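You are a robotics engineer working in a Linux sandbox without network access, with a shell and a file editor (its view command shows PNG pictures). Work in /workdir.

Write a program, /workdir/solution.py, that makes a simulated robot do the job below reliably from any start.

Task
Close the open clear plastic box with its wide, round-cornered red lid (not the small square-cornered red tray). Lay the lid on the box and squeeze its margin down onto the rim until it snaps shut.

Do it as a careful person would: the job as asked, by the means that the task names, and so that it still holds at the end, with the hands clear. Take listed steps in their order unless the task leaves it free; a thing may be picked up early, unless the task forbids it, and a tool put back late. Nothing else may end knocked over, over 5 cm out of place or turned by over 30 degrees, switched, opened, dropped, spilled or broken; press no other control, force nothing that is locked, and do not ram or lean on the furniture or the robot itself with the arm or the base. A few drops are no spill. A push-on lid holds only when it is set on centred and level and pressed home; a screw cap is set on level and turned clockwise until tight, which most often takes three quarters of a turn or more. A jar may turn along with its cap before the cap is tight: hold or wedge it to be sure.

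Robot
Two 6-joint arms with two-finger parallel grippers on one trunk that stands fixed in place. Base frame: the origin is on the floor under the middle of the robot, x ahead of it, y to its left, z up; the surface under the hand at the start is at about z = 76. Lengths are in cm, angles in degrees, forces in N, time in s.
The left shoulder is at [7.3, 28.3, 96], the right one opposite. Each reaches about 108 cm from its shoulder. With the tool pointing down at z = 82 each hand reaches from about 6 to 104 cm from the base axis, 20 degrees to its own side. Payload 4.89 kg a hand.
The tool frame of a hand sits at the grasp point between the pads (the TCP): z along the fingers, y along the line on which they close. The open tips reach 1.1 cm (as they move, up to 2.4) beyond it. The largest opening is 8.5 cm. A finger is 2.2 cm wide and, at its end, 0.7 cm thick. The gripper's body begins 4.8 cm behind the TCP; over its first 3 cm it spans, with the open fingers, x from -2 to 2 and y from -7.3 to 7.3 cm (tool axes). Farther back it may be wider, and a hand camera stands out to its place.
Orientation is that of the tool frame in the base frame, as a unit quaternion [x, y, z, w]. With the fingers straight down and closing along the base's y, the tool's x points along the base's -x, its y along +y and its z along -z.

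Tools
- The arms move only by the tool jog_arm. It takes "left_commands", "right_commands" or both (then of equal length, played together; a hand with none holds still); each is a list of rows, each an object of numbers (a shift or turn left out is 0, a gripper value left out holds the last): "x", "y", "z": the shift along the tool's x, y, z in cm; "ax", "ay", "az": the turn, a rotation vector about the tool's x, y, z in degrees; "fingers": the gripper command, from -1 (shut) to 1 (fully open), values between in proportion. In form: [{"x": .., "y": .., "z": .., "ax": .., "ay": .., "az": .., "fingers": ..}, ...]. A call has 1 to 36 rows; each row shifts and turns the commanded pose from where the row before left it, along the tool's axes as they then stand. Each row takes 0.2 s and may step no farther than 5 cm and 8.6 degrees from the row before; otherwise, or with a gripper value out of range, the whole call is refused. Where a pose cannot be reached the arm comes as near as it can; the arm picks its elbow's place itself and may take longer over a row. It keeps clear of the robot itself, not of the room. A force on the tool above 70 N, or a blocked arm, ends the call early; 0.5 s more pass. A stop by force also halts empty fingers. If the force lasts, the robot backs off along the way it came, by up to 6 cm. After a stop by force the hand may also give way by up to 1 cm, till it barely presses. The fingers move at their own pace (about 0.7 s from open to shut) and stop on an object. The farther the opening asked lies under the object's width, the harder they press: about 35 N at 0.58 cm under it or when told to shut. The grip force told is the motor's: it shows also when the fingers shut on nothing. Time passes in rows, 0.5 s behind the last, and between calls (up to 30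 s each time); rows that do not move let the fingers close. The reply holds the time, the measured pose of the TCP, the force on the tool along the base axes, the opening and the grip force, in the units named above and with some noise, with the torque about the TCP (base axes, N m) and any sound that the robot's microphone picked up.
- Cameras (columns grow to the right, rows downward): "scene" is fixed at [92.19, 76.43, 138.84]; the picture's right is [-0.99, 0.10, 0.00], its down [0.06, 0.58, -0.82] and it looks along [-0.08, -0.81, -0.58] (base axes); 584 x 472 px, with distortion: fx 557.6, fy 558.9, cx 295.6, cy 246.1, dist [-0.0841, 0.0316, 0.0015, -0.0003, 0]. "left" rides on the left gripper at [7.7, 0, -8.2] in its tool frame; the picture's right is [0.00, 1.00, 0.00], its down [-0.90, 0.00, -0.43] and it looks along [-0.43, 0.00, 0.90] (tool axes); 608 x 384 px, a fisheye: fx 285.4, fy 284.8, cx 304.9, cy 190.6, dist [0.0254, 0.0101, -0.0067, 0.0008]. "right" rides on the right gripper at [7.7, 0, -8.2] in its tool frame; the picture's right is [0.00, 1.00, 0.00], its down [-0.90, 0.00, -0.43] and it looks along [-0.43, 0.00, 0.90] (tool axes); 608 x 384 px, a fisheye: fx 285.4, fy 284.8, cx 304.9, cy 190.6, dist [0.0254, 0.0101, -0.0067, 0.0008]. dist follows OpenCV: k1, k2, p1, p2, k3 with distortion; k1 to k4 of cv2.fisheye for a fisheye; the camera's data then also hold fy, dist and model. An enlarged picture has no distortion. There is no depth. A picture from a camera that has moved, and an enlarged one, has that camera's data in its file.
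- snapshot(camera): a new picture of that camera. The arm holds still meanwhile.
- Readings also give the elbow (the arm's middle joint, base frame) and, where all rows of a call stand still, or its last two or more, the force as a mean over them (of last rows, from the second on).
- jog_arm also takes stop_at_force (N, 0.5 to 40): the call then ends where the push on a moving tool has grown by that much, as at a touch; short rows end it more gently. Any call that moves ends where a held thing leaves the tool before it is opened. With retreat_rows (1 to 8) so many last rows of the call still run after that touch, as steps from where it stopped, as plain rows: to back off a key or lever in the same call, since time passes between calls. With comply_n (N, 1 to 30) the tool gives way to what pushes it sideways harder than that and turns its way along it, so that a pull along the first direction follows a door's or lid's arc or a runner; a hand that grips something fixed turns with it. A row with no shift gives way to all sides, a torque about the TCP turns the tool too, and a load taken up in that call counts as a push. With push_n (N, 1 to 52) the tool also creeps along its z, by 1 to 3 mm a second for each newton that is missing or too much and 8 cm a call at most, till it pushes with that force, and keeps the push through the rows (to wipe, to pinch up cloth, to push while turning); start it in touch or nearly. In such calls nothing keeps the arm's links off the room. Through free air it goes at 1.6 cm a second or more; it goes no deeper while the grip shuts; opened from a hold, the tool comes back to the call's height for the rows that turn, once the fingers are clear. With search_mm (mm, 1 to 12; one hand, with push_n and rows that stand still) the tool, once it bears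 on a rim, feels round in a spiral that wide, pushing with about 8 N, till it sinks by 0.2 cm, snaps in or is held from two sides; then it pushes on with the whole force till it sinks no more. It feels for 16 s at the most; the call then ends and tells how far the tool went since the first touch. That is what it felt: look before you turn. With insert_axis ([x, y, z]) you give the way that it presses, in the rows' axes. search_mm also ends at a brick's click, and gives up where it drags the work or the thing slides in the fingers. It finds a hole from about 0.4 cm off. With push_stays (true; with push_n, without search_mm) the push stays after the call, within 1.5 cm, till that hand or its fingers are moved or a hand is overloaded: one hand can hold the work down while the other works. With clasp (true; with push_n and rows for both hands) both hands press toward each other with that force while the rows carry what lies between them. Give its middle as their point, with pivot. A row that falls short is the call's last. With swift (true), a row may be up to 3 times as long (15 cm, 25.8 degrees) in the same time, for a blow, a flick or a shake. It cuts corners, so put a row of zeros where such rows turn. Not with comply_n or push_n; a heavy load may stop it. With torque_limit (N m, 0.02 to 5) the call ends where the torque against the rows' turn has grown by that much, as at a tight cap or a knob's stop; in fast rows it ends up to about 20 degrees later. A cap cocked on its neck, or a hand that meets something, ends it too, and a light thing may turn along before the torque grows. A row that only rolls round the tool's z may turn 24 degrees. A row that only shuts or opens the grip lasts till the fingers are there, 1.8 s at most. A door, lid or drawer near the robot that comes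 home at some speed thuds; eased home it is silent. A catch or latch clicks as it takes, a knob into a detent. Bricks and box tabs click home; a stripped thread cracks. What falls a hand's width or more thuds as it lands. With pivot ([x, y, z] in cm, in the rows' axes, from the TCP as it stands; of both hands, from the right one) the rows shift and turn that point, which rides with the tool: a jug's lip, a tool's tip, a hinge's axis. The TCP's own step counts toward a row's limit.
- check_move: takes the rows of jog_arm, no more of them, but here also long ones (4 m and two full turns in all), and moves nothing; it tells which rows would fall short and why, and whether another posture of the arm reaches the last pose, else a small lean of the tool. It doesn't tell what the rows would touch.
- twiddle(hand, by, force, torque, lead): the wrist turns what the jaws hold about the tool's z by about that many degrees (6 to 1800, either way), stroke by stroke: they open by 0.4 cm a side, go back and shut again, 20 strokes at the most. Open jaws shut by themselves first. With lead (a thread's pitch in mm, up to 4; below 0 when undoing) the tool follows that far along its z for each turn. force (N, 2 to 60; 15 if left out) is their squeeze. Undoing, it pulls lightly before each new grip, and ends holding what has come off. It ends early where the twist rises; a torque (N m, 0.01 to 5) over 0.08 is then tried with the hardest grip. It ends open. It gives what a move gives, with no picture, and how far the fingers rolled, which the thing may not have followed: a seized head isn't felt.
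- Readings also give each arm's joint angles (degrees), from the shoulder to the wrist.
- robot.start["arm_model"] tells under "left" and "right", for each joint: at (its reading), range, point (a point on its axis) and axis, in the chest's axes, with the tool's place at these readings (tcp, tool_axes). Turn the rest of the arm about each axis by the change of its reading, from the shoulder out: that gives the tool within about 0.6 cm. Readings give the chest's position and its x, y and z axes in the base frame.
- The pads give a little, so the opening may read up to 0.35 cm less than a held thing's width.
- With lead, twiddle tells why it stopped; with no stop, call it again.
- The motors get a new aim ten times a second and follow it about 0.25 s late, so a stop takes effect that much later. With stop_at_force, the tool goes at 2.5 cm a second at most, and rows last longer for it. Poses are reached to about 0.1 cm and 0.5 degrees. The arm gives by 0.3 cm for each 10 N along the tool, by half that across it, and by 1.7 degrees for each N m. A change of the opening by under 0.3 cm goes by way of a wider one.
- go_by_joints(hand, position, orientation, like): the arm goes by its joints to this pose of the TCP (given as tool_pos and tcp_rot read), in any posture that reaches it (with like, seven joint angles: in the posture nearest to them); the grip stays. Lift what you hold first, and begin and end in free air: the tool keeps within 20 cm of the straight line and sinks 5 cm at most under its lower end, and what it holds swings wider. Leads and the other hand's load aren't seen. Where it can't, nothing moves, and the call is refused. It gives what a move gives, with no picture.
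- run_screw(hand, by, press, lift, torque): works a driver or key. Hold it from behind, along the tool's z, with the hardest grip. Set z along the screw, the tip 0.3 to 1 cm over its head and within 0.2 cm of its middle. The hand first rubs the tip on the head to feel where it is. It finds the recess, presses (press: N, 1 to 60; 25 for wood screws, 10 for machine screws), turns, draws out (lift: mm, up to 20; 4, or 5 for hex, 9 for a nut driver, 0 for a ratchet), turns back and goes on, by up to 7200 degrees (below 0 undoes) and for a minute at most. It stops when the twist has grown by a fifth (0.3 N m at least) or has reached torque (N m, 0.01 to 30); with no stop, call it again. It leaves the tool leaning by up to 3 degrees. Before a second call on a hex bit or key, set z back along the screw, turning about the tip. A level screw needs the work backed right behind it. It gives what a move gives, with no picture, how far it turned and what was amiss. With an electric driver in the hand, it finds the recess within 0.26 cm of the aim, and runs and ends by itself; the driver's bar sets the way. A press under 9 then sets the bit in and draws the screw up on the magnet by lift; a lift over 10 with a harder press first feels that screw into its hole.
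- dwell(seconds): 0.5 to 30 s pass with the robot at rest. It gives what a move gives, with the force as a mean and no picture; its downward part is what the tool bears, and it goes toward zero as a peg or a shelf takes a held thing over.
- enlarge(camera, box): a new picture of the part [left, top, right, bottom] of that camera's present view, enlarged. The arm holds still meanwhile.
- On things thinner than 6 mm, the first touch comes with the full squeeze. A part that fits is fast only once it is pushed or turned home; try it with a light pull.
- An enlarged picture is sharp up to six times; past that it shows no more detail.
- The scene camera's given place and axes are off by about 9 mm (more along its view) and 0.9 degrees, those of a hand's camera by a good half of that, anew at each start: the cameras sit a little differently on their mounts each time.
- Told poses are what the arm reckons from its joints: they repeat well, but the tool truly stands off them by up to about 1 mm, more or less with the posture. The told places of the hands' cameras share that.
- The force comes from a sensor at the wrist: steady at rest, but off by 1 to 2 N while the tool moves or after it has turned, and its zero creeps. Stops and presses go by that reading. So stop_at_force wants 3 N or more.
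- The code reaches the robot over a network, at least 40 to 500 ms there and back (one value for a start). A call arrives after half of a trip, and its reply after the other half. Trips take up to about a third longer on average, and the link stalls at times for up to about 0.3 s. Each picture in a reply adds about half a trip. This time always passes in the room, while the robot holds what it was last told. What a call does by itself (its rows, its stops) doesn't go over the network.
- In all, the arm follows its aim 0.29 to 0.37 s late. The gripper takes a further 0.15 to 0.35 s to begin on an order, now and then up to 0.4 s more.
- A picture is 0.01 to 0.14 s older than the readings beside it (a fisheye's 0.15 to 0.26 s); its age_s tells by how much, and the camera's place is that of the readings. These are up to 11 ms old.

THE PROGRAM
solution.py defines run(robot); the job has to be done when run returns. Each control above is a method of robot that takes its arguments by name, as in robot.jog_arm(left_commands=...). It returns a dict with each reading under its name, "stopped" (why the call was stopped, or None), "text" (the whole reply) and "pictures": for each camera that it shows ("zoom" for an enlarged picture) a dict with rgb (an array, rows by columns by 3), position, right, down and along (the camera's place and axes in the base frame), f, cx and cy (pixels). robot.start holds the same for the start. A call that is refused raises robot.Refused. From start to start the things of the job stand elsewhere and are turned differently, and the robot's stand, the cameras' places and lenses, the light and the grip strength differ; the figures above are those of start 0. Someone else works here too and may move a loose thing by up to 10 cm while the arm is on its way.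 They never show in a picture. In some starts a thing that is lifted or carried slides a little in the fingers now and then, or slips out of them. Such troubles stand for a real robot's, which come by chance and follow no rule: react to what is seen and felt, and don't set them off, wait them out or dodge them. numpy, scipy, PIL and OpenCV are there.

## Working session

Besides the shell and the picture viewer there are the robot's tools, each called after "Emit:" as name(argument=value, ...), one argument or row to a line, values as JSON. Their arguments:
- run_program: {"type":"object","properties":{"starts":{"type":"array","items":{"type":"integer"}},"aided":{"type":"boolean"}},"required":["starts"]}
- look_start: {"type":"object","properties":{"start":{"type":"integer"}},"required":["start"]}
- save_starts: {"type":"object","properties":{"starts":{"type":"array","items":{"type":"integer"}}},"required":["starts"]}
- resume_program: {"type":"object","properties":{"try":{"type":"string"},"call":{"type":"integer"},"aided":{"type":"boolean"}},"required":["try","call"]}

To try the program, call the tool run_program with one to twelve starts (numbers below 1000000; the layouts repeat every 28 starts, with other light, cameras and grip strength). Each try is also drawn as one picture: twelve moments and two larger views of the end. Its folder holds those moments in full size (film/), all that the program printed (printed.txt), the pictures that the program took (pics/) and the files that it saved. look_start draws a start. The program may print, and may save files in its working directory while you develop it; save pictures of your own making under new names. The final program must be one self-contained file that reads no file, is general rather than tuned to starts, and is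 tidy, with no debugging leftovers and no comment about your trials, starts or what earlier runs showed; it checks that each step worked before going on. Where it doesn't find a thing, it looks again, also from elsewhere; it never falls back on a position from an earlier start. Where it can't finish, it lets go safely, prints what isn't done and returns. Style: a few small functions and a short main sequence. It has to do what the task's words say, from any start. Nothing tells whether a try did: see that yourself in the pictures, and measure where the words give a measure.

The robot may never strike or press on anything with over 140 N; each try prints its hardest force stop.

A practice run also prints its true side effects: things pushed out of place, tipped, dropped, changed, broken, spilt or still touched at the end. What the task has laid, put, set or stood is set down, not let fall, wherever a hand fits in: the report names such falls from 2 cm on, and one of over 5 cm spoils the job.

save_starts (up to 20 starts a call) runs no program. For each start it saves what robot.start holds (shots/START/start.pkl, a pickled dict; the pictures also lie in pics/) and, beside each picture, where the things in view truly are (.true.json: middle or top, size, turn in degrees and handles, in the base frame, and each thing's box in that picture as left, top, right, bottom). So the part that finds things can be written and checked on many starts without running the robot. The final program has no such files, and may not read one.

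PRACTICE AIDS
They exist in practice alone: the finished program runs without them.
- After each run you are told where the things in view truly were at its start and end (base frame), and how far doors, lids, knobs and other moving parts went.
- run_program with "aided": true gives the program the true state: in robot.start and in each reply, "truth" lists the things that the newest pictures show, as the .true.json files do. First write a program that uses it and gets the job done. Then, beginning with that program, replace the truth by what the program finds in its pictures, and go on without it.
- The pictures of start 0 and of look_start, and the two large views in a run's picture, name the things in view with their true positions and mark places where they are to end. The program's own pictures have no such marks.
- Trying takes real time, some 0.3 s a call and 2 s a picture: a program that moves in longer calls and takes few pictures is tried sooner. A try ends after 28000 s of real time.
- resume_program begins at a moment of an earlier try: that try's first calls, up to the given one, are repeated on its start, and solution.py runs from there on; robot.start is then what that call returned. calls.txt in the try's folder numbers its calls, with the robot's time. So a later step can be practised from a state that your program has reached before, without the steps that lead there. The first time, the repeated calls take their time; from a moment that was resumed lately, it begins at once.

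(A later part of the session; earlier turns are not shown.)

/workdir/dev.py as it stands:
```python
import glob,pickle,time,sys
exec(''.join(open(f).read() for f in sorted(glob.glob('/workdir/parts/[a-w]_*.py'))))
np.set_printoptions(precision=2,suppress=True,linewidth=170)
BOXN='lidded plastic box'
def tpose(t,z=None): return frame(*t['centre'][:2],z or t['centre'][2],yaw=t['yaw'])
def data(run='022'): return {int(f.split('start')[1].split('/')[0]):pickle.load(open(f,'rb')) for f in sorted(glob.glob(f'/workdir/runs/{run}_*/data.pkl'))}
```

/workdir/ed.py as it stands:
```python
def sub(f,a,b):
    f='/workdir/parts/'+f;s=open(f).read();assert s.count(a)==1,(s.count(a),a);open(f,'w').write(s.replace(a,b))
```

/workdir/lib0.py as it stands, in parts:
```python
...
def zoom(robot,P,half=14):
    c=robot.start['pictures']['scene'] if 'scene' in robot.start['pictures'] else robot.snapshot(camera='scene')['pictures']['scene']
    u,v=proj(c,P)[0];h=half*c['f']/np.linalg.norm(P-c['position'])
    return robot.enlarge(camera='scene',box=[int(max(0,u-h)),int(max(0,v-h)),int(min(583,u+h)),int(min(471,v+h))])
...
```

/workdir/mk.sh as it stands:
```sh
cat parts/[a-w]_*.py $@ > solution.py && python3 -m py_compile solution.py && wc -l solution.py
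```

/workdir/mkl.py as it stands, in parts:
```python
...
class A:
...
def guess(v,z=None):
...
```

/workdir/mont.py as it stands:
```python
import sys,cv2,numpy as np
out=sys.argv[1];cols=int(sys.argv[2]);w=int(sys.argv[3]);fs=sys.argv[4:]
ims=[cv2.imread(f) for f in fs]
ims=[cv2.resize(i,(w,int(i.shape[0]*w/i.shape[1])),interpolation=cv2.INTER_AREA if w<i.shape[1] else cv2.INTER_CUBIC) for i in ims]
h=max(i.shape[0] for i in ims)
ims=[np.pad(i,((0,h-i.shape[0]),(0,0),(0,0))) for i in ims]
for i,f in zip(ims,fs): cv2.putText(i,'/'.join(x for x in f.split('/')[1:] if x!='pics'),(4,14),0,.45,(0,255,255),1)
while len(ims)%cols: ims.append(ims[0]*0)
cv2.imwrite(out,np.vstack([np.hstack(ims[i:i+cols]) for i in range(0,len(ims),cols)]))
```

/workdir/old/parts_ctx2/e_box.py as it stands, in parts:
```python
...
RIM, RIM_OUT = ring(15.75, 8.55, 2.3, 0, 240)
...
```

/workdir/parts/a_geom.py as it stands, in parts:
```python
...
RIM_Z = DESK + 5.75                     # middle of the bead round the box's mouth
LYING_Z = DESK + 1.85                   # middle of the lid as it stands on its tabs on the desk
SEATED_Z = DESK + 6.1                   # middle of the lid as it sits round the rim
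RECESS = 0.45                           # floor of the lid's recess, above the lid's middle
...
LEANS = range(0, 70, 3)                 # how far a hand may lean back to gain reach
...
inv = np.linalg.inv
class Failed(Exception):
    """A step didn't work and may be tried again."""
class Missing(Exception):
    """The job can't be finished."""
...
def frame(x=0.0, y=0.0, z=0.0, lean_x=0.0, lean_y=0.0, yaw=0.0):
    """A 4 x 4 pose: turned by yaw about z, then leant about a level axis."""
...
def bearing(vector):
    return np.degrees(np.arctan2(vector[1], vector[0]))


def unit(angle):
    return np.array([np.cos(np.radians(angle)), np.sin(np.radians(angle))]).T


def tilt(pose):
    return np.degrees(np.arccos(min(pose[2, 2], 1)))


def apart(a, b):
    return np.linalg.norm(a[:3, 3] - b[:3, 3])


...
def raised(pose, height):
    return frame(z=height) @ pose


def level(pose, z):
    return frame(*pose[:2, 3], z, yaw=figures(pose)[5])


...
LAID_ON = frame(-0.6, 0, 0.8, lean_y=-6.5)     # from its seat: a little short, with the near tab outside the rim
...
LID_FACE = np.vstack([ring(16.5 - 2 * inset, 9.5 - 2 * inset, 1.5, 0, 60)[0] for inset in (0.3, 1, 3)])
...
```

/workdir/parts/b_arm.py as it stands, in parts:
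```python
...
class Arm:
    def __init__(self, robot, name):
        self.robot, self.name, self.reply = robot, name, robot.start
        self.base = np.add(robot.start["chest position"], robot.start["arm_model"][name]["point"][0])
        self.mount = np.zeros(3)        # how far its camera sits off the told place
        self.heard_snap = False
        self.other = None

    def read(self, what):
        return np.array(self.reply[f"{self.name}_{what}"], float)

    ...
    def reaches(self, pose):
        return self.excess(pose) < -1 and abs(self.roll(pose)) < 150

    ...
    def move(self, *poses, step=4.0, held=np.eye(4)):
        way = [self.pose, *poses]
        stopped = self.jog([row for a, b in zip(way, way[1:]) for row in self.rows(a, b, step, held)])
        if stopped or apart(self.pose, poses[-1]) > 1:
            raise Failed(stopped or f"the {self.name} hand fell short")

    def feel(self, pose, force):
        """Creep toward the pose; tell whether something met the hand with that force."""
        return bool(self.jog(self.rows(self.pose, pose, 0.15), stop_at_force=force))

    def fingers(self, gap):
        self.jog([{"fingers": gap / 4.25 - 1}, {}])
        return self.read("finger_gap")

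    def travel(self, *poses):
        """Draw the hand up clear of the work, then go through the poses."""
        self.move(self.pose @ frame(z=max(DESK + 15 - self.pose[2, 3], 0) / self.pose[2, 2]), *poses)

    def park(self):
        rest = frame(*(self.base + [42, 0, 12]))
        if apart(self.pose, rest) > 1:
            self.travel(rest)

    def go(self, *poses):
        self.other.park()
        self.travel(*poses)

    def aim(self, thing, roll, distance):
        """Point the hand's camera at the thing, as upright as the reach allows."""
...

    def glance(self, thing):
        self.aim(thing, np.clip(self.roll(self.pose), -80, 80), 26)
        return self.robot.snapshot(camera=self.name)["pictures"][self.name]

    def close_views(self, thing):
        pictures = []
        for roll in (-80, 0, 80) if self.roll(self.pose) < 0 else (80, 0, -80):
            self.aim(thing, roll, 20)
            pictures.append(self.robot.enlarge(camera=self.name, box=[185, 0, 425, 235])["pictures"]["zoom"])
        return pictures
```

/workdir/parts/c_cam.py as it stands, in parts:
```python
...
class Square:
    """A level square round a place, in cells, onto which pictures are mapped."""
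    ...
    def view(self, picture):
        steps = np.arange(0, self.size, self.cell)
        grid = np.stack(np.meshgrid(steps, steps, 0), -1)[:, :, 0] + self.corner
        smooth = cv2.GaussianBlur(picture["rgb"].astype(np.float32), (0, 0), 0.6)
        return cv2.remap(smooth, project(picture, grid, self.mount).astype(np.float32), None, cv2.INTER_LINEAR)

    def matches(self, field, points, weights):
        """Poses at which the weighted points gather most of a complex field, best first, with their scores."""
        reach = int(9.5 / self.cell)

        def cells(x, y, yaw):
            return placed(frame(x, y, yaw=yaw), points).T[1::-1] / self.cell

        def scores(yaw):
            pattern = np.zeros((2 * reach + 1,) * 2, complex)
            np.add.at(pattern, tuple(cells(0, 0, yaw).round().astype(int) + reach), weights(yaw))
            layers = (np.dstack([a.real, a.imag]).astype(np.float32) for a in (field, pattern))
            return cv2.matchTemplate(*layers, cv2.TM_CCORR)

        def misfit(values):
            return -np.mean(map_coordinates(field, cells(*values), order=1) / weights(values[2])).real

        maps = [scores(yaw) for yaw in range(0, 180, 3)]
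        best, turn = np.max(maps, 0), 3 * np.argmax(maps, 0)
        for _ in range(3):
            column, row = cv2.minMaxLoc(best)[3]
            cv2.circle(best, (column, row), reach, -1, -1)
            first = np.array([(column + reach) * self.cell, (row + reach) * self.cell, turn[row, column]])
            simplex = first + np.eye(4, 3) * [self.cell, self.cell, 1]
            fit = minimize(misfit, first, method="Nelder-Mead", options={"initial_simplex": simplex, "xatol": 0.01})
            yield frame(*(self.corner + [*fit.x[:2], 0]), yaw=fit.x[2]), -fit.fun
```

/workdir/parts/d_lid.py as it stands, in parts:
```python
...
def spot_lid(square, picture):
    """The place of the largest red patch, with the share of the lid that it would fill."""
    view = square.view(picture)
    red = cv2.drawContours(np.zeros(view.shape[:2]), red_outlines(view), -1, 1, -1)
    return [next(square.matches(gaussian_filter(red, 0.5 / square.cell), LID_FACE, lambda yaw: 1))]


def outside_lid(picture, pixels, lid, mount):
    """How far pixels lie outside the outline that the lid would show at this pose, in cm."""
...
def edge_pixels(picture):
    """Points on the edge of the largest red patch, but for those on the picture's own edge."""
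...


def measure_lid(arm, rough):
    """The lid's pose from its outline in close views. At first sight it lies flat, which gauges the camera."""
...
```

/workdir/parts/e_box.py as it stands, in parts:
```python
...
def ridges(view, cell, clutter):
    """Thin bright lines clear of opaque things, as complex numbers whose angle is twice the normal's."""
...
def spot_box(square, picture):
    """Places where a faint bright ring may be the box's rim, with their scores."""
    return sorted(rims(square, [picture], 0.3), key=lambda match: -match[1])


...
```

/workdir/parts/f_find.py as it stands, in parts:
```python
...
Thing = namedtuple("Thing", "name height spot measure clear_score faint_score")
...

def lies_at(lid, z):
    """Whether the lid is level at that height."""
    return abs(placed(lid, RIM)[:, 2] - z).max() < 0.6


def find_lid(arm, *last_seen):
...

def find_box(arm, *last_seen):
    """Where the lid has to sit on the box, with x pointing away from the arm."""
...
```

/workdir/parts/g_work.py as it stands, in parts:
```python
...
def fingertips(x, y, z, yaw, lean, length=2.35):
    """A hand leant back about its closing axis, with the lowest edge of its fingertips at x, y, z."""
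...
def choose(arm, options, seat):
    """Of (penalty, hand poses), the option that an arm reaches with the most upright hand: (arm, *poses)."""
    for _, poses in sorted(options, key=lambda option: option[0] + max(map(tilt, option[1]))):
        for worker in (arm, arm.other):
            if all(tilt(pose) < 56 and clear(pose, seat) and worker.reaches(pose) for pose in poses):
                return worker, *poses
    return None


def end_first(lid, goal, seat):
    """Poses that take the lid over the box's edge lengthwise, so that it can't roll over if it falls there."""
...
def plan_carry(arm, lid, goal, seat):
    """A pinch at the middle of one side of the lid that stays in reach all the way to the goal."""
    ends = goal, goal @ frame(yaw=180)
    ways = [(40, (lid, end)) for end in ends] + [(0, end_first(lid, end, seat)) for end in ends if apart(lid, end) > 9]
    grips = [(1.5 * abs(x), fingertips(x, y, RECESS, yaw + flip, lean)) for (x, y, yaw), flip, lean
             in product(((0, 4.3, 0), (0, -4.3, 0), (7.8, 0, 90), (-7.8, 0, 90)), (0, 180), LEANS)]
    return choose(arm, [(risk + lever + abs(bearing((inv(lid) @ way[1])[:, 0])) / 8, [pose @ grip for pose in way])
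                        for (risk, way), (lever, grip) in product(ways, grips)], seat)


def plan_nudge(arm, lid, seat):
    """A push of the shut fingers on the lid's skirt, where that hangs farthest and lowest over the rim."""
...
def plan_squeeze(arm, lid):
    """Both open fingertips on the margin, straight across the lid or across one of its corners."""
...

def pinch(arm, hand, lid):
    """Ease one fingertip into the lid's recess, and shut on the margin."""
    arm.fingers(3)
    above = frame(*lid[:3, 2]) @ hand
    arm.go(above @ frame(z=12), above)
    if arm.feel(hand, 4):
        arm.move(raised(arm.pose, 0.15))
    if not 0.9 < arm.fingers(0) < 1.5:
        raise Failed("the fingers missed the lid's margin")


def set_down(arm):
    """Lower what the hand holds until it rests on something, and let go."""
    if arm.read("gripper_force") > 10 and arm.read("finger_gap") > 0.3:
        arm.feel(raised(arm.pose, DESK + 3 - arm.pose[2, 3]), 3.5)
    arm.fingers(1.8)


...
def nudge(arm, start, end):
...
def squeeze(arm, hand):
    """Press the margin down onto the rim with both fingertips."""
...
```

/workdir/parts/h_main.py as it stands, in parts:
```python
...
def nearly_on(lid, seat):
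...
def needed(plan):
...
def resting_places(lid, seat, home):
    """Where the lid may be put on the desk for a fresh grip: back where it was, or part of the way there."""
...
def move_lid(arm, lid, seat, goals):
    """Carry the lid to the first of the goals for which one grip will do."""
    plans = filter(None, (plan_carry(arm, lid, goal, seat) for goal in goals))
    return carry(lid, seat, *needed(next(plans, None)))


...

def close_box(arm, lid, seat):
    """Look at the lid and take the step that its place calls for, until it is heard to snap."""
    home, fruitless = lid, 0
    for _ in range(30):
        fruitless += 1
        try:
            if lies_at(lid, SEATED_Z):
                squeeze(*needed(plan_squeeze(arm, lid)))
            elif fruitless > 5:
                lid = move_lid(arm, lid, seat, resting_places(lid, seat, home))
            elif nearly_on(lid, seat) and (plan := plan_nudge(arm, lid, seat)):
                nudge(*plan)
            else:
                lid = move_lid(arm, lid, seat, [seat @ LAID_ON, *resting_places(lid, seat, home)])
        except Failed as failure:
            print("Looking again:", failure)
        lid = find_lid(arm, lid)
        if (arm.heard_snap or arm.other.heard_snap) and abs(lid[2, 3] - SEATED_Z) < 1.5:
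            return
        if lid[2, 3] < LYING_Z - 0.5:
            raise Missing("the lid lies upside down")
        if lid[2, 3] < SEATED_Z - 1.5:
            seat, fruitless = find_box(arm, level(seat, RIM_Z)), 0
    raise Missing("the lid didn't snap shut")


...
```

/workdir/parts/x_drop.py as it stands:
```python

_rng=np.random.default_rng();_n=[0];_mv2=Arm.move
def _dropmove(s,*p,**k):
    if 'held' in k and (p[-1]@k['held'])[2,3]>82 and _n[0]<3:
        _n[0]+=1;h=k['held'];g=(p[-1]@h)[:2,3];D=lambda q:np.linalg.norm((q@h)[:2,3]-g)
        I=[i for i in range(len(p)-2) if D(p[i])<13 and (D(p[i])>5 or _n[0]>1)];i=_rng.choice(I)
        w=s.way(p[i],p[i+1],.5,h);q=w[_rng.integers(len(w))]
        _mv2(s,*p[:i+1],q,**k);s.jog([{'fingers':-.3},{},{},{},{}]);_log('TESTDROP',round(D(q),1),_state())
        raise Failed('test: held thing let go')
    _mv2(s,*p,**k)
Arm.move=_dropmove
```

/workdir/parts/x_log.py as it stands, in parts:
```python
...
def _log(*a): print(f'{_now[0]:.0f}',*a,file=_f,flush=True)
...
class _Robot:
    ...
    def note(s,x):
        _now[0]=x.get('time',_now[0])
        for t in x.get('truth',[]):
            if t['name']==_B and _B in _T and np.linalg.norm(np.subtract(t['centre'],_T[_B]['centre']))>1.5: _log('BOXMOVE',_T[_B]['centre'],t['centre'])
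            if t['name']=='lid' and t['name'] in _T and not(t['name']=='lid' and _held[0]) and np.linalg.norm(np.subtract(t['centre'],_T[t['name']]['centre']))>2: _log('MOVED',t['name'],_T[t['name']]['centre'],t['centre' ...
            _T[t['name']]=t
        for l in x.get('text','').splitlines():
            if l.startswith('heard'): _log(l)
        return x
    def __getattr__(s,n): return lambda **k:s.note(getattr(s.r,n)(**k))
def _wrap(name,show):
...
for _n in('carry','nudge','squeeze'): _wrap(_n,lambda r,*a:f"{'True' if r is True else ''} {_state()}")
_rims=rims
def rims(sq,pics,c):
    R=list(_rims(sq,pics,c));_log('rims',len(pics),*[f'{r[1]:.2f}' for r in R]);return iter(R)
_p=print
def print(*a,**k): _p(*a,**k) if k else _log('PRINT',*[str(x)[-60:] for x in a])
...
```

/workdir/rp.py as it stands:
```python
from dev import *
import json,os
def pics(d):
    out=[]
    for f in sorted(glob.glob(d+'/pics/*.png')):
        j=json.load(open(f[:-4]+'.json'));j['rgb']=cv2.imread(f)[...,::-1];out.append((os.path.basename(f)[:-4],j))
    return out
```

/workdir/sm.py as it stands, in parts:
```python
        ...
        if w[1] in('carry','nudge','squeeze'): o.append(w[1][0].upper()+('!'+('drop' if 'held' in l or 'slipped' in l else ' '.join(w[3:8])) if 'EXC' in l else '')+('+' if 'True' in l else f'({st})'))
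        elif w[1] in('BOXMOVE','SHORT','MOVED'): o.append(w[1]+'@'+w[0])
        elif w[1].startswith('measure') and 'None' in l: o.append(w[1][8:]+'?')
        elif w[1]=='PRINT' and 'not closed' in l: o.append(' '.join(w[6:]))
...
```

Emit:
run_program(
  starts=[3],
  aided=true,
)

```text
start 3: the program crashed; ended at 205 s after 93 calls; force stops 0; side effects: none; picture: runs/046_start3/film.png
truly, at the start (base frame, cm): lidded plastic box middle [84.1, 6.2, 79.0], turned 51.0 degrees; brass hex nut middle [72.8, -40.3, 78.5], turned -133.0 degrees; M8 thread gauge middle [72.8, -40.3, 77.7], turned -133.0 degrees; flat digital scale tare button middle [82.7, -32.4, 77.9], slid to -0.0 (shut 0.0, open 0.2); M6 thread gauge middle [67.2, -45.9, 77.7], turned -136.0 degrees; lid middle [84.9, -11.3, 77.8], turned -135.0 degrees; thin hex bolt middle [59.6, -53.5, 77.8], turned -135.0 degrees; beech bolt stand middle [57.3, -55.9, 77.2], turned -135.0 degrees; flat digital scale middle [92.6, -34.6, 76.9], turned -135.0 degrees; thick hex bolt middle [54.9, -58.2, 78.2], turned -135.0 degrees; marker pen middle [65.8, -58.7, 76.9], turned -127.0 degrees; bench sponge middle [84.2, -51.6, 77.6]
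truly, at the end (base frame, cm): lidded plastic box middle [84.1, 6.2, 79.0], turned 51.0 degrees; lid middle [87.7, -14.0, 77.8], turned -133.0 degrees; flat digital scale tare button middle [82.7, -32.4, 77.9], slid to -0.0 (shut 0.0, open 0.2); flat digital scale middle [92.6, -34.6, 76.9], turned -135.0 degrees; brass hex nut middle [72.8, -40.3, 78.5], turned -133.0 degrees; M8 thread gauge middle [72.8, -40.3, 77.7], turned -133.0 degrees; thin hex bolt middle [59.6, -53.5, 77.8], turned -135.0 degrees; red reject tray middle [115.4, -3.9, 77.4], turned -135.0 degrees; thick hex bolt middle [54.9, -58.2, 78.2], turned -135.0 degrees; beech bolt stand middle [57.3, -55.9, 77.2], turned -135.0 degrees; M6 thread gauge middle [67.2, -45.9, 77.7], turned -136.0 degrees; small orange block middle [119.1, -15.5, 83.3], turned -107.0 degrees; marker pen middle [65.8, -58.7, 76.9], turned -127.0 degrees; green pass tray middle [120.8, 1.5, 77.4], turned -135.0 degrees; bench sponge middle [84.2, -51.6, 77.6]
truly, parts that move: flat digital scale tare button slides from 0 (shut) to 2 (open) mm: -0 at the start, -0 to -0 on the way, -0 at the end
Traceback (most recent call last):
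  File "solution.py", line 615, in run
    (a.move if o else a.go)(raised(hand,5),raised(hand,1));st=a.feel(hand,4);e=(inv(lid)@a.pose-g)[1:3,3];G=a.fingers(0);t=lidp(a)[1]
    ~~~~~~~~~~~~~~~~~~~~~~~^^^^^^^^^^^^^^^^^^^^^^^^^^^^^^^
  File "solution.py", line 200, in go
    self.travel(*poses)
    ~~~~~~~~~~~^^^^^^^^
  File "solution.py", line 191, in travel
    self.move(self.pose @ frame(z=max(DESK + 15 - self.pose[2, 3], 0) / self.pose[2, 2]), *poses)
    ~~~~~~~~~^^^^^^^^^^^^^^^^^^^^^^^^^^^^^^^^^^^^^^^^^^^^^^^^^^^^^^^^^^^^^^^^^^^^^^^^^^^^^^^^^^^^
  File "solution.py", line 179, in move
    raise Failed(stopped or f"the {self.name} hand fell short")
<run_path>.Failed: the left hand fell short
```

```bash
cd /workdir && tail -n 6 runs/046*/log.txt
```

```text
right_joint angles: [5.0, 11.0, 0.0, 94.1, 105.1, 90.0, 5.0]
right_elbow: [13.98, -40.59, 137.7]
chest position: [0.01, 0.02, 96.01]
chest axes: [[1.0, 0.0002, 0.0], [-0.0002, 1.0, 0.0], [0.0, 0.0, 1.0]]
right 0 3 0.31(-0.03):0.00/t3 0.18(0.02):1.20/t0 0.05(0.02):1.20/t0 0.03(0.04):0.00/t14 -0.02(-0.00):0.00/t18 0.00(0.01):0.00/t21
right 0 2.2 0.33(-0.01):0.00/t3 0.18(-0.03):1.20/t0 0.17(-0.01):1.20/t0 0.06(-0.09):1.20/t2 0.05(-0.03)T:1.20/t0 0.04(-0.01)T:1.20/t0
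```

```bash
cd /workdir && cat > parts/x_t.py <<'E'

def run(robot):
    print(robot.start['stopped'],robot.start['left_force'],robot.start['left_tool_pos'],robot.start['left_finger_gap'])
E
sh mk.sh parts/x_t.py; awk '($2>40 && $2<172)||($2>214&&$2<246){if($4=="jog_arm")printf "%s:%s ",$1,$2}' runs/045_start18/calls.txt; grep "pinch\|TESTDROP\|nudge\|squeeze\|heard" runs/045_start18/log.txt | cut -c1-22 | tr '\n' ';'
```

```text
604 solution.py
21:42.6 23:47.6 25:51.2 27:54.8 29:59.3 32:66.5 34:68.8 36:72.1 38:75.4 40:77.9 41:81.8 42:84.2 43:85.9 44:88.0 45:89.6 46:92.7 48:95.2 50:98.5 52:101.8 54:104.5 57:108.6 59:114.3 60:116.0 62:120.2 64:123.1 66:127.1 68:130.4 70:133.1 72:137.7 74:142.7 76:144.9 78:148.2 80:151.5 82:153.8 83:157.7 84:160.1 85:161.8 86:167.1 87:169.2 88:170.8 111:215.5 113:217.3 114:221.8 115:224.6 116:225.5 117:227.6 119:230.8 121:234.1 123:237.4 125:238.8 126:243.2 127:245.5 86 pinch dz 0.10 gap 1;162 pinch dz 0.12 gap ;169 TESTDROP 0.0 | rel;201 pinch EXC the fing;226 nudge  | rel -0.5 ;246 nudge  | rel 0.1 0;270 heard: snap;271 squeeze  | rel -0.;
```

Emit:
resume_program(
  try="045_start18",
  call=103,
)

```text
start 18: the program ran to its end; ended at 201 s after 0 calls; force stops 1, the hardest at 93 N; side effects: none; picture: runs/047_start18/film.png
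truly, at the start (base frame, cm): lidded plastic box middle [105.1, 18.2, 79.0], turned -34.0 degrees; brass hex nut middle [69.3, -36.8, 78.5], turned -133.0 degrees; flat digital scale tare button middle [79.1, -28.9, 77.9], slid to -0.0 (shut 0.0, open 0.2); M8 thread gauge middle [69.3, -36.8, 77.7], turned -133.0 degrees; lid middle [81.3, -7.8, 77.8], turned -135.0 degrees; M6 thread gauge middle [63.6, -42.4, 77.7], turned -136.0 degrees; flat digital scale middle [89.1, -31.1, 76.9], turned -135.0 degrees; thin hex bolt middle [56.1, -50.0, 77.8], turned -135.0 degrees; bench sponge middle [80.6, -48.1, 77.6]; beech bolt stand middle [53.7, -52.3, 77.2], turned -135.0 degrees; marker pen middle [62.2, -55.1, 76.9], turned -127.0 degrees; thick hex bolt middle [51.4, -54.7, 78.2], turned -135.0 degrees; glass cleaner bottle trigger middle [90.6, -55.3, 94.0], turned to -0.0 degrees (shut 0.0, open 20.0)
truly, at the end (base frame, cm): lidded plastic box middle [105.2, 18.2, 79.0], turned -34.0 degrees; lid middle [103.7, 18.5, 83.0], turned 151.0 degrees; green pass tray middle [117.3, 5.0, 77.4], turned -135.0 degrees; red reject tray middle [111.9, -0.4, 77.4], turned -135.0 degrees; small orange block middle [115.5, -12.0, 83.3], turned -107.0 degrees; thick hex bolt middle [51.4, -54.7, 78.2], turned -135.0 degrees; thin hex bolt middle [56.1, -50.0, 77.8], turned -135.0 degrees; blue goods tray middle [131.5, 26.9, 77.1], turned -135.0 degrees; beech bolt stand middle [53.7, -52.3, 77.2], turned -135.0 degrees; grey console cable middle [134.4, 16.3, 76.5]; M6 thread gauge middle [63.6, -42.4, 77.7], turned -136.0 degrees; marker pen middle [62.2, -55.1, 76.9], turned -127.0 degrees; brass hex nut middle [69.3, -36.8, 78.5], turned -133.0 degrees; M8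 thread gauge middle [69.3, -36.8, 77.7], turned -133.0 degrees; plywood sorting rig middle [131.7, -11.1, 97.5], turned -135.0 degrees
truly, parts that move: flat digital scale tare button slides from 0 (shut) to 2 (open) mm: -0 at the start, -0 to -0 on the way, -0 at the end; glass cleaner bottle trigger turns from 0 (shut) to 20 (open) degrees: -0 at the start, -0 to -0 on the way, -0 at the end; clear lot key slides from 0 (shut) to 4 (open) mm: -0 at the start, -0 to -0 on the way, -0 at the end
stopped in row 2 (left hand): the held thing left the tool; the commanded pose is now the measured one [0.2, -0.3, 0.1] [102.49, 16.78, 86.85] 0.0
```

```bash
cd /workdir && head -12 runs/045_start18/log.txt | cut -c1-100; head -40 runs/045_start18/calls.txt | awk '{printf "%s:%s%s ",$1,$2,substr($4,1,1)}'; python3 - <<'E'
from rp import *
for n,p in pics('runs/045_start18')[3:22]: print(n,np.round(p['position']),end='; ')
E
```

```text
21 rims 1 0.69 0.24 0.21
27 rims 1 0.21 0.10 0.10
31 rims 1 0.27 0.15 0.13
35 rims 1 0.14 0.14 0.10
39 rims 1 0.22 0.17 0.16
43 rims 1 0.18 0.14 0.13
48 rims 1 0.22 0.17 0.16
51 rims 1 0.26 0.15 0.14
55 rims 1 0.23 0.22 0.21
59 rims 1 0.29 0.18 0.08
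59 rims 1 0.69 0.23 0.21
66 rims 1 0.27 0.11 0.10
1:1.7j 2:4.1j 3:4.2s 4:10.4j 5:10.5s 6:14.3j 7:14.4e 8:17.6j 9:17.7e 10:20.9j 11:21.0e 12:21.2s 13:27.0j 14:27.1s 15:31.1j 16:31.2s 17:34.8j 18:34.9s 19:38.7j 20:38.8s 21:42.6j 22:42.7s 23:47.6j 24:47.7s 25:51.2j 26:51.3s 27:54.8j 28:54.9s 29:59.3j 30:59.4s 31:60.2s 32:66.5j 33:66.5s 34:68.8j 35:68.9e 36:72.1j 37:72.2e 38:75.4j 39:75.5e 40:77.9j 003_scene [109.  58. 151.]; 006_left [ 72.  -2. 110.]; 008_zoom [ 75.  -9. 106.]; 011_zoom [ 73.  -2. 104.]; 013_zoom [ 80.  -1. 106.]; 014_scene [109.  58. 151.]; 017_left [ 92.  26. 113.]; 019_left [ 78.   5. 115.]; 022_left [ 84.  26. 116.]; 024_left [ 88.  11. 112.]; 027_left [ 89.  32. 115.]; 030_left [ 82.  -9. 108.]; 032_left [ 77.   6. 116.]; 035_left [ 75.  25. 116.]; 037_left [ 70.  -9. 114.]; 038_scene [109.  58. 151.]; 041_left [ 91.  25. 112.]; 043_zoom [ 94.  26. 107.]; 046_zoom [ 88.  23. 104.]; 
```

Emit:
resume_program(
  try="045_start18",
  call=101,
)

```text
start 18: the program ran to its end; ended at 198 s after 0 calls; force stops 1, the hardest at 93 N; side effects: none; picture: runs/048_start18/film.png
truly, at the start (base frame, cm): lidded plastic box middle [105.1, 18.2, 79.0], turned -34.0 degrees; brass hex nut middle [69.3, -36.8, 78.5], turned -133.0 degrees; flat digital scale tare button middle [79.1, -28.9, 77.9], slid to -0.0 (shut 0.0, open 0.2); M8 thread gauge middle [69.3, -36.8, 77.7], turned -133.0 degrees; lid middle [81.3, -7.8, 77.8], turned -135.0 degrees; M6 thread gauge middle [63.6, -42.4, 77.7], turned -136.0 degrees; flat digital scale middle [89.1, -31.1, 76.9], turned -135.0 degrees; thin hex bolt middle [56.1, -50.0, 77.8], turned -135.0 degrees; bench sponge middle [80.6, -48.1, 77.6]; beech bolt stand middle [53.7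, -52.3, 77.2], turned -135.0 degrees; marker pen middle [62.2, -55.1, 76.9], turned -127.0 degrees; thick hex bolt middle [51.4, -54.7, 78.2], turned -135.0 degrees; glass cleaner bottle trigger middle [90.6, -55.3, 94.0], turned to -0.0 degrees (shut 0.0, open 20.0)
truly, at the end (base frame, cm): lidded plastic box middle [105.1, 18.2, 79.0], turned -34.0 degrees; lid middle [104.9, 19.4, 83.0], turned 148.0 degrees; green pass tray middle [117.3, 5.0, 77.4], turned -135.0 degrees; red reject tray middle [111.9, -0.4, 77.4], turned -135.0 degrees; thick hex bolt middle [51.4, -54.7, 78.2], turned -135.0 degrees; small orange block middle [115.5, -12.0, 83.3], turned -107.0 degrees; thin hex bolt middle [56.1, -50.0, 77.8], turned -135.0 degrees; blue goods tray middle [131.5, 26.9, 77.1], turned -135.0 degrees; beech bolt stand middle [53.7, -52.3, 77.2], turned -135.0 degrees; grey console cable middle [134.4, 16.3, 76.5]; M6 thread gauge middle [63.6, -42.4, 77.7], turned -136.0 degrees; marker pen middle [62.2, -55.1, 76.9], turned -127.0 degrees; brass hex nut middle [69.3, -36.8, 78.5], turned -133.0 degrees; M8 thread gauge middle [69.3, -36.8, 77.7], turned -133.0 degrees; plywood sorting rig middle [131.7, -11.1, 97.5], turned -135.0 degrees
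truly, parts that move: flat digital scale tare button slides from 0 (shut) to 2 (open) mm: -0 at the start, -0 to -0 on the way, -0 at the end; glass cleaner bottle trigger turns from 0 (shut) to 20 (open) degrees: -0 at the start, -0 to -0 on the way, -0 at the end; clear lot key slides from 0 (shut) to 4 (open) mm: -0 at the start, -0 to -0 on the way, -0 at the end
None [1.9, -1.2, 2.9] [102.45, 16.85, 87.92] 2.95
```

Emit:
resume_program(
  try="045_start18",
  call=86,
)

```text
start 18: the program ran to its end; ended at 167 s after 0 calls; force stops 1, the hardest at 93 N; side effects: lot box/cap is still touched; picture: runs/049_start18/film.png
truly, at the start (base frame, cm): lidded plastic box middle [105.1, 18.2, 79.0], turned -34.0 degrees; brass hex nut middle [69.3, -36.8, 78.5], turned -133.0 degrees; flat digital scale tare button middle [79.1, -28.9, 77.9], slid to -0.0 (shut 0.0, open 0.2); M8 thread gauge middle [69.3, -36.8, 77.7], turned -133.0 degrees; lid middle [81.3, -7.8, 77.8], turned -135.0 degrees; M6 thread gauge middle [63.6, -42.4, 77.7], turned -136.0 degrees; flat digital scale middle [89.1, -31.1, 76.9], turned -135.0 degrees; thin hex bolt middle [56.1, -50.0, 77.8], turned -135.0 degrees; bench sponge middle [80.6, -48.1, 77.6]; beech bolt stand middle [53.7, -52.3, 77.2], turned -135.0 degrees; marker pen middle [62.2, -55.1, 76.9], turned -127.0 degrees; thick hex bolt middle [51.4, -54.7, 78.2], turned -135.0 degrees; glass cleaner bottle trigger middle [90.6, -55.3, 94.0], turned to -0.0 degrees (shut 0.0, open 20.0)
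truly, at the end (base frame, cm): lidded plastic box middle [105.1, 18.2, 79.0], turned -34.0 degrees; lid middle [104.5, 18.8, 85.9], turned 145.0 degrees; green pass tray middle [117.3, 5.0, 77.4], turned -135.0 degrees; red reject tray middle [111.9, -0.4, 77.4], turned -135.0 degrees; blue goods tray middle [131.5, 26.9, 77.1], turned -135.0 degrees; grey console cable middle [134.4, 16.3, 76.5]; thick hex bolt middle [51.4, -54.7, 78.2], turned -135.0 degrees; thin hex bolt middle [56.1, -50.0, 77.8], turned -135.0 degrees; beech bolt stand middle [53.7, -52.3, 77.2], turned -135.0 degrees; M6 thread gauge middle [63.6, -42.4, 77.7], turned -136.0 degrees; small orange block middle [115.5, -12.0, 83.3], turned -107.0 degrees; marker pen middle [62.2, -55.1, 76.9], turned -127.0 degrees; brass hex nut middle [69.3, -36.8, 78.5], turned -133.0 degrees; M8 thread gauge middle [69.3, -36.8, 77.7], turned -133.0 degrees; plywood sorting rig middle [131.7, -11.1, 97.5], turned -135.0 degrees; field knob middle [149.7, 24.0, 82.8], turned to -35.0 degrees (shut -35.0, open 35.0)
truly, parts that move: flat digital scale tare button slides from 0 (shut) to 2 (open) mm: -0 at the start, -0 to -0 on the way, -0 at the end; glass cleaner bottle trigger turns from 0 (shut) to 20 (open) degrees: -0 at the start, -0 to -0 on the way, -0 at the end; clear lot key slides from 0 (shut) to 4 (open) mm: -0 at the start, -0 to -0 on the way, -0 at the end; field knob turns from -35 (shut) to 35 (open) degrees: -35 at the start, -35 to -35 on the way, -35 at the end
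None [2.7, -1.6, 2.9] [106.3, 22.84, 88.9] 1.2
```

```bash
cd /workdir && sed -n 54,63p runs/045_start18/calls.txt | awk '{printf "%s:%s%s ",$1,$2,substr($4,1,1)}'; python3 - <<'E'
from rp import *
for n,p in pics('runs/045_start18'):
    if 'scene' in n and int(n[:3])>40: print(n,[(np.round(q[:2,3]),round(s,2)) for q,s in spot_box(Square(frame(88,0,RIM_Z),55,.25),p)])
E
cat runs/049_start18/pics/*.true.json 2>/dev/null | tr -d ' \n' | grep -o '"name":"plywoodsortingrig"[^}]*' | head -1; python3 mont.py my/m.png 2 608 runs/045_start18/pics/024_left.png runs/045_start18/pics/030_left.png
```

```text
54:104.5j 55:104.6s 56:105.5s 57:108.6j 58:108.7s 59:114.3j 60:116.0j 61:116.1s 62:120.2j 63:120.3s 070_scene [(array([105.,  18.]), np.float64(0.68)), (array([ 50., -46.]), np.float64(0.3)), (array([ 66., -41.]), np.float64(0.25))]
112_scene [(array([106.,  18.]), np.float64(0.35)), (array([ 44., -22.]), np.float64(0.24)), (array([85., 20.]), np.float64(0.23))]
```

View /workdir/my/m.png

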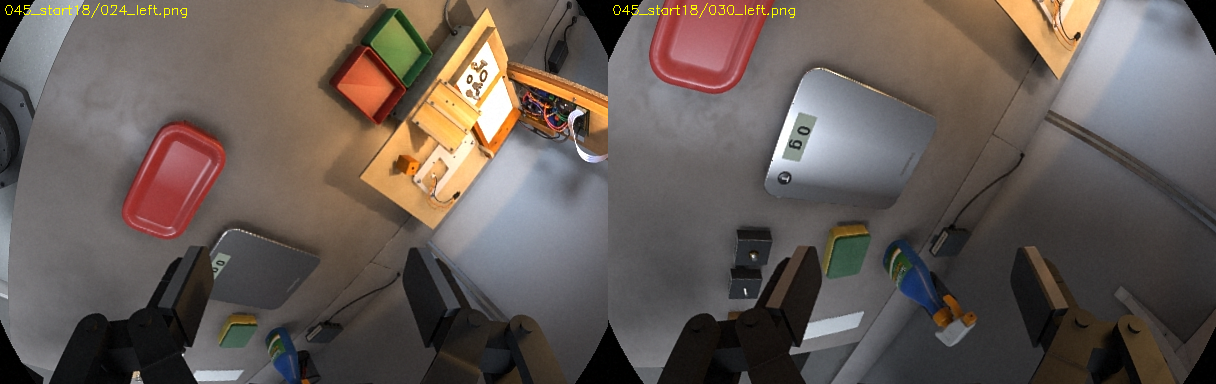

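```bash
cd /workdir && python3 - <<'E'
from ed import sub
sub('b_arm.py','''        self.mount = np''','''        self.rest = frame(*(self.base + [36, 8 * np.sign(self.base[1]), 12]))
        self.mount = np''')
sub('b_arm.py','''        self.heard_snap = False
''','''        self.missed = []                # hand poses at which a pinch has failed
        self.heard_snap = False
''')
sub('b_arm.py','abs(self.roll(pose)) < 150','abs(self.roll(pose)) < 150 and apart(pose, self.other.rest) > 32')
sub('b_arm.py','''        rest = frame(*(self.base + [42, 0, 12]))
        if apart(self.pose, rest) > 1:
            self.travel(rest)''','''        if apart(self.pose, self.rest) > 1:
            self.travel(self.rest)''')
sub('b_arm.py','''    def glance(self, thing):
        self.aim(thing, np.clip(self.roll(self.pose), -80, 80), 26)
''','''    def rolls(self):
        """Three turns of the wrist to look from, the nearest first."""
        return (-80, 0, 80) if self.roll(self.pose) < 0 else (80, 0, -80)

    def glance(self, thing, roll):
        self.aim(thing, roll, 26)
''')
sub('b_arm.py','for roll in (-80, 0, 80) if self.roll(self.pose) < 0 else (80, 0, -80):','for roll in self.rolls():')
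sub('d_lid.py','return [next(square.matches(gaussian_filter(red, 0.5 / square.cell), LID_FACE, lambda yaw: 1))]','return square.match(gaussian_filter(red, 0.5 / square.cell), LID_FACE, lambda yaw: 1)')
s=open('parts/c_cam.py').read()
a=s.index('        maps = [scores')
s=s[:a]+'''        maps = np.array([scores(yaw) for yaw in range(0, 180, 3)])
        turn, row, column = np.unravel_index(maps.argmax(), maps.shape)
        first = np.array([(column + reach) * self.cell, (row + reach) * self.cell, 3 * turn])
        simplex = first + np.eye(4, 3) * [self.cell, self.cell, 1]
        fit = minimize(misfit, first, method="Nelder-Mead", options={"initial_simplex": simplex, "xatol": 0.01})
        return frame(*(self.corner + [*fit.x[:2], 0]), yaw=fit.x[2]), -fit.fun

'''
s=s.replace('def matches','def match').replace('Poses at which the weighted points gather most of a complex field, best first, with their scores.','The pose at which the weighted points gather most of a complex field, and its score.')
open('parts/c_cam.py','w').write(s)
s=open('parts/e_box.py').read()
s=s[:s.index('def rims')]+'''def best_rim(square, pictures, clutter):
    field = np.mean([ridges(square.view(picture), square.cell, clutter) for picture in pictures], 0)
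    return square.match(field, RIM, lambda yaw: np.exp(2j * np.radians(RIM_OUT + yaw)))


def spot_box(square, picture):
    """The place where a faint bright ring looks most like the box's rim, and its score."""
    return best_rim(square, [picture], 0.3)


def measure_box(arm, rough):
    """The rim's pose, if close views from several sides agree on it."""
    box, score = best_rim(Square(rough, 14, 0.1, arm.mount), arm.close_views(rough), 1.0)
    if score < 0.4:
        raise Failed("no rim shows from close by")
    return box

'''
open('parts/e_box.py','w').write(s)
sub('d_lid.py','''< 50:
        return None''','''< 50:
        raise Failed("nothing red shows from close by")''')
sub('d_lid.py','''    return None''','''    raise Failed("the red patch hasn't the lid's outline")''')
s=open('parts/f_find.py').read()
a=s.index('Thing = ');b=s.index('def lies_at')
s=s[:a]+'''Thing = namedtuple("Thing", "name height spot measure far_score near_score")
LID = Thing("lid", LYING_Z, spot_lid, measure_lid, 0.55, 0.55)
BOX = Thing("box", RIM_Z, spot_box, measure_box, 0.38, 0.15)


def places_to_look(robot, thing, last_seen):
    """Where it was last, where the scene camera shows it, then all over the space in reach."""
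    yield from last_seen
    scene = robot.snapshot(camera="scene")["pictures"]["scene"]
    place, score = thing.spot(Square(frame(88, 0, thing.height), 55, 0.25), scene)
    if score > thing.far_score:
        yield place
    yield from (frame(*(radius * unit(angle)), thing.height) for angle in (0, 15, -15) for radius in (98, 78))


def find(arm, thing, last_seen):
    for roll in arm.rolls():
        for place in places_to_look(arm.robot, thing, last_seen):
            try:
                rough, score = thing.spot(Square(place, 26, 0.16, arm.mount), arm.glance(place, roll))
                if score > thing.near_score:
                    return thing.measure(arm, rough)
            except Failed as failure:
                print(f"Looking elsewhere for the {thing.name}:", failure)
    raise Missing(f"the {thing.name} can't be found")


'''+s[b:]
open('parts/f_find.py','w').write(s)
s=open('parts/g_work.py').read()
a=s.index('def pinch');b=s.index('def set_down')
s=s[:a]+'''def pinch(arm, hand, lid):
    """Feel for the floor of the recess with one finger, ease off, and shut on the margin."""
    arm.fingers(2.5)
    above, below = (frame(*(height * lid[:3, 2])) @ hand for height in (0.9, -0.55))
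    arm.go(above @ frame(z=12), above)
    arm.move(raised(arm.pose, 0.17) if arm.feel(below, 4) else raised(hand, 0.05))
    if not 0.9 < arm.fingers(0) < 1.5:
        arm.missed.append(hand)
        raise Failed("the fingers missed the lid's margin")


'''+s[b:]
s=s.replace('''    return choose(arm, [(risk + lever + abs(bearing((inv(lid) @ way[1])[:, 0])) / 8, [pose @ grip for pose in way])
                        for (risk, way), (lever, grip) in product(ways, grips)], seat)
''','''
    def penalty(way, grip):
        misses = sum(apart(lid @ grip, hand) < 3 for hand in arm.missed + arm.other.missed)
        turn = abs(bearing((inv(lid) @ way[1])[:, 0]))
        return 50 * (len(way) == 2) + 25 * misses + turn / 8

    return choose(arm, [(penalty(way, grip), np.array(way) @ grip) for way, grip in product(ways, grips)], seat)
''')
s=s.replace('''[(40, (lid, end)) for end in ends] + [(0, end_first(lid, end, seat)) for end in ends''','''[(lid, end) for end in ends] + [end_first(lid, end, seat) for end in ends''')
s=s.replace('''[(1.5 * abs(x), fingertips(x, y, RECESS, yaw + flip, lean)) for (x, y, yaw), flip, lean
             in product(((0, 4.3, 0), (0, -4.3, 0), (7.8, 0, 90), (-7.8, 0, 90)), (0, 180), LEANS)]''','''[fingertips(x, y, RECESS, yaw + flip, lean) for (x, y, yaw), flip, lean in product(sides, (0, 180), LEANS)]''')
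s=s.replace('''    grips = [''','''    sides = (7.8, 0, 90), (-7.8, 0, 90), (0, 4.3, 0), (0, -4.3, 0)
    grips = [''')
open('parts/g_work.py','w').write(s)
s=open('parts/x_log.py').read()
a=s.index('_rims=rims');b=s.index('_p=print')
s=s[:a]+"_wrap('best_rim',lambda r,sq,p,c:f'{len(p)} {r[1]:.2f}')\n"+s[b:]
s=s.replace("        return x\n","        if x.get('stopped') and 'left the tool' not in x['stopped']: _log('STOP',x['stopped'][:110])\n        return x\n")
open('parts/x_log.py','w').write(s)
s=open('sm.py').read().replace("and 'None' in l","and 'EXC' in l");open('sm.py','w').write(s)
E
python3 t19.py; sh mk.sh parts/x_log.py parts/x_drop.py
```

```text
0 l 4 21 lean 36 S 18 | 1 l 4 14 lean 15 S 12 | 2 l 4 13 lean 3 L 14 | 3 r 4 14 lean 0 S 12 | 4 l 4 16 lean 0 L 12 | 5 l 4 19 lean 0 S 12 | 6 l 4 23 lean 27 L 12 | 7 l 4 18 lean 27 S 17 | 8 l 4 16 lean 3 L 18 | 9 r 4 10 lean 30 S 14 | 10 l 4 16 lean 24 S 19 | 11 l 4 15 lean 33 S 14 | NONE 11 side | 12 l 4 21 lean 24 L 12 | 13 l 4 14 lean 24 S 17 | 14 l 4 19 lean 42 L 13 | NONE 14 side | 15 l 2 11 lean 18 S 76 | 16 l 4 19 lean 30 S 19 | 17 l 4 21 lean 27 S 18 | NONE 17 end | 18 l 4 20 lean 39 L 12 | 19 l 4 16 lean 27 S 19 | 20 l 4 17 lean 27 S 17 | 21 r 4 12 lean 18 S 18 | 22 l 4 18 lean 24 S 19 | 23 l 4 16 lean 0 L 19 | 24 l 4 12 lean 15 S 8 | 25 l 4 19 lean 30 L 12 | 26 r 4 22 lean 15 S 13 | 27 l 4 22 lean 30 S 18 | [(('along', 0), 28), (('end', 0), 16), (('end', 1), 1), (('end', None), 1), (('flat', 0), 26), (('flat', 1), 2), (('side', 0), 21), (('side', 1), 3), (('side', None), 2), (('top', 0), 28)]
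677 solution.py
```

Emit:
run_program(
  starts=[3],
  aided=true,
)

```text
start 3: the program ran to its end; ended at 491 s after 204 calls; force stops 0; side effects: none; picture: runs/050_start3/film.png
truly, at the start (base frame, cm): lidded plastic box middle [84.1, 6.2, 79.0], turned 51.0 degrees; brass hex nut middle [72.8, -40.3, 78.5], turned -133.0 degrees; M8 thread gauge middle [72.8, -40.3, 77.7], turned -133.0 degrees; flat digital scale tare button middle [82.7, -32.4, 77.9], slid to -0.0 (shut 0.0, open 0.2); M6 thread gauge middle [67.2, -45.9, 77.7], turned -136.0 degrees; lid middle [84.9, -11.3, 77.8], turned -135.0 degrees; thin hex bolt middle [59.6, -53.5, 77.8], turned -135.0 degrees; beech bolt stand middle [57.3, -55.9, 77.2], turned -135.0 degrees; flat digital scale middle [92.6, -34.6, 76.9], turned -135.0 degrees; thick hex bolt middle [54.9, -58.2, 78.2], turned -135.0 degrees; marker pen middle [65.8, -58.7, 76.9], turned -127.0 degrees; bench sponge middle [84.2, -51.6, 77.6]
truly, at the end (base frame, cm): lidded plastic box middle [84.6, 7.3, 79.0], turned 48.0 degrees; thick hex bolt middle [54.9, -58.2, 78.2], turned -135.0 degrees; beech bolt stand middle [57.3, -55.9, 77.2], turned -135.0 degrees; thin hex bolt middle [59.6, -53.5, 77.8], turned -135.0 degrees; M6 thread gauge middle [67.2, -45.9, 77.7], turned -136.0 degrees; marker pen middle [65.8, -58.7, 76.9], turned -127.0 degrees; brass hex nut middle [72.8, -40.3, 78.5], turned -133.0 degrees; M8 thread gauge middle [72.8, -40.3, 77.7], turned -133.0 degrees
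truly, parts that move: flat digital scale tare button slides from 0 (shut) to 2 (open) mm: -0 at the start, -0 to -0 on the way, -0 at the end
```

```bash
cd /workdir && python3 sm.py 050
```

```text
3 C!drop(-5.6 -5.5 23 z81.3 t29) C!drop(-3.9 -6.0 26 z81.4 t31) C!drop(-3.2 -5.2 18 z81.6 t37) C!drop(-3.3 -5.2 19 z81.6 t37) C(-0.9 -0.2 3 z83.0 t10) C!drop(-11.8 -12.1 17 z77.8 t0) C!drop(-11.9 -12.4 21 z77.8 t0) C!drop(-0.4 -0.0 -1 z82.9 t7) N(0.1 0.1 0 z82.1 t0) S(0.0 0.0 0 z81.9 t0) END 491s OK
```

```bash
cd /workdir && grep -A9 "carry  | rel -0.9" runs/050_start3/log.txt | cut -c1-140
```

```text
247 carry  | rel -0.9 -0.2 3 z83.0 t10 box 84.0 6.8 48 t0
266 choose right tilt9 roll-69 tilt6 roll-38 tilt6 roll-27 tilt6 roll-64 at [-20.9 -11.9]
282 STOP stopped in row 12 (right hand): the force on the tool changed by as much as was asked; the commanded pose now 
285 pinch dz 0.15 gap 1.2
291 carry EXC stopped in row 15 (right hand): the held thing left the tool; the comm | rel -11.8 -12.1 17 z77.8 t0 box 84.1 6.9 49 t0
291 PRINT Looking again: ng left the tool; the commanded pose is now the measured one
313 best_rim 1 0.69
324 best_rim 3 0.81
324 choose right tilt0 roll-42 tilt0 roll-26 tilt0 roll-37 tilt6 roll-72 at [-8.4 -0. ]
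339 STOP stopped in row 9 (right hand): the force on the tool changed by as much as was asked; the commanded pose now l
```

```bash
cd /workdir && cat > t20.py <<'E'
from mkl import *
for d,ks in(('runs/043_start157',(2,4)),('runs/043_start3',(2,4)),('runs/043_start159',(4,6))):
    fs=sorted(glob.glob(d+'/pics/*zoom.png'),key=lambda f:int(os.path.basename(f).split('_')[0]))[:24];Z=[dict(json.load(open(f[:-4]+'.json')),rgb=cv2.imread(f)[...,::-1]) for f in fs]
    a=A();a.v=Z[:3];measure_lid(a,guess(a.v))
    for k in ks:
        a.v=Z[3*k:3*k+3]
        try: q=measure_lid(a,guess(a.v,LYING_Z));print(d[5:],k,round(q[2,3],2),round(tilt(q),1),sum(np.sum(abs(outside_lid(p,edge_pixels(p),q,a.mount))<.1) for p in a.v))
        except Exception as e: print(d,k,e)
E
python3 t20.py; grep -c measure_lid runs/043_start157/log.txt; grep "choose" runs/043_start157/log.txt | head -3
```

```text
043_start157 2 77.59 9.7 308
043_start157 4 77.52 8.7 290
043_start3 2 77.5 6.7 318
043_start3 4 77.52 6.9 327
043_start159 4 77.59 11.1 293
043_start159 6 77.64 12.1 289
0
41 choose left tilt15 roll-102 tilt21 roll-40 at [ 0.4 -4.3]
98 choose left tilt7 roll43 tilt7 roll45 at [-8.4  0.5]
137 choose left tilt6 roll42 tilt7 roll45 at [-8.4  0.5]
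```

```bash
cd /workdir && python3 - <<'E'
from ed import sub
s=open('parts/h_main.py').read()
a=s.index('def close_box');b=s.index('def run')
s=s[:a]+'''def next_step(arm, lid, seat, home, afresh):
    """Take the step that the lid's place calls for; tell where the lid should be after it."""
    if lies_at(lid, SEATED_Z):
        squeeze(*needed(plan_squeeze(arm, lid)))
    elif afresh:
        return move_lid(arm, lid, seat, resting_places(lid, seat, home))
    elif nearly_on(lid, seat) and (plan := plan_nudge(arm, lid, seat)):
        nudge(*plan)
    else:
        return move_lid(arm, lid, seat, [seat @ LAID_ON, *resting_places(lid, seat, home)])
    return lid


def close_box(arm, lid, seat):
    """Work and look in turn, until the lid has been heard to snap and is seen on the box."""
    home, steps = lid, 0
    for _ in range(30):
        try:
            lid = next_step(arm, lid, seat, home, afresh=steps > 4)
            steps += 1
        except Failed as failure:
            print("Looking again:", failure)
        lid = find_lid(arm, lid)
        if lid[2, 3] < SEATED_Z - 1.5:
            seat, steps = find_box(arm, level(seat, RIM_Z)), 0
        elif arm.heard_snap or arm.other.heard_snap:
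            return
    raise Missing("the lid didn't snap shut")


'''+s[b:]
open('parts/h_main.py','w').write(s)
sub('h_main.py','''    plans = filter(''','''    if len(arm.missed + arm.other.missed) > 8:
        raise Missing("the lid's margin can't be gripped as it lies")
    plans = filter(''')
s=open('parts/x_log.py').read()
s=s.replace("_p=print","LID=LID._replace(measure=measure_lid);BOX=BOX._replace(measure=measure_box)\n_p=print").replace("'left the tool' not in x['stopped']","'left the tool' not in x['stopped'] and 'was asked' not in x['stopped']")
open('parts/x_log.py','w').write(s)
E
sed -i "s/'SHORT','MOVED')/'SHORT','MOVED','STOP')/" sm.py; sed -i 's/_n\[0\]<3/_n[0]<2/' parts/x_drop.py; sh mk.sh parts/x_log.py parts/x_drop.py
```

```text
684 solution.py
```

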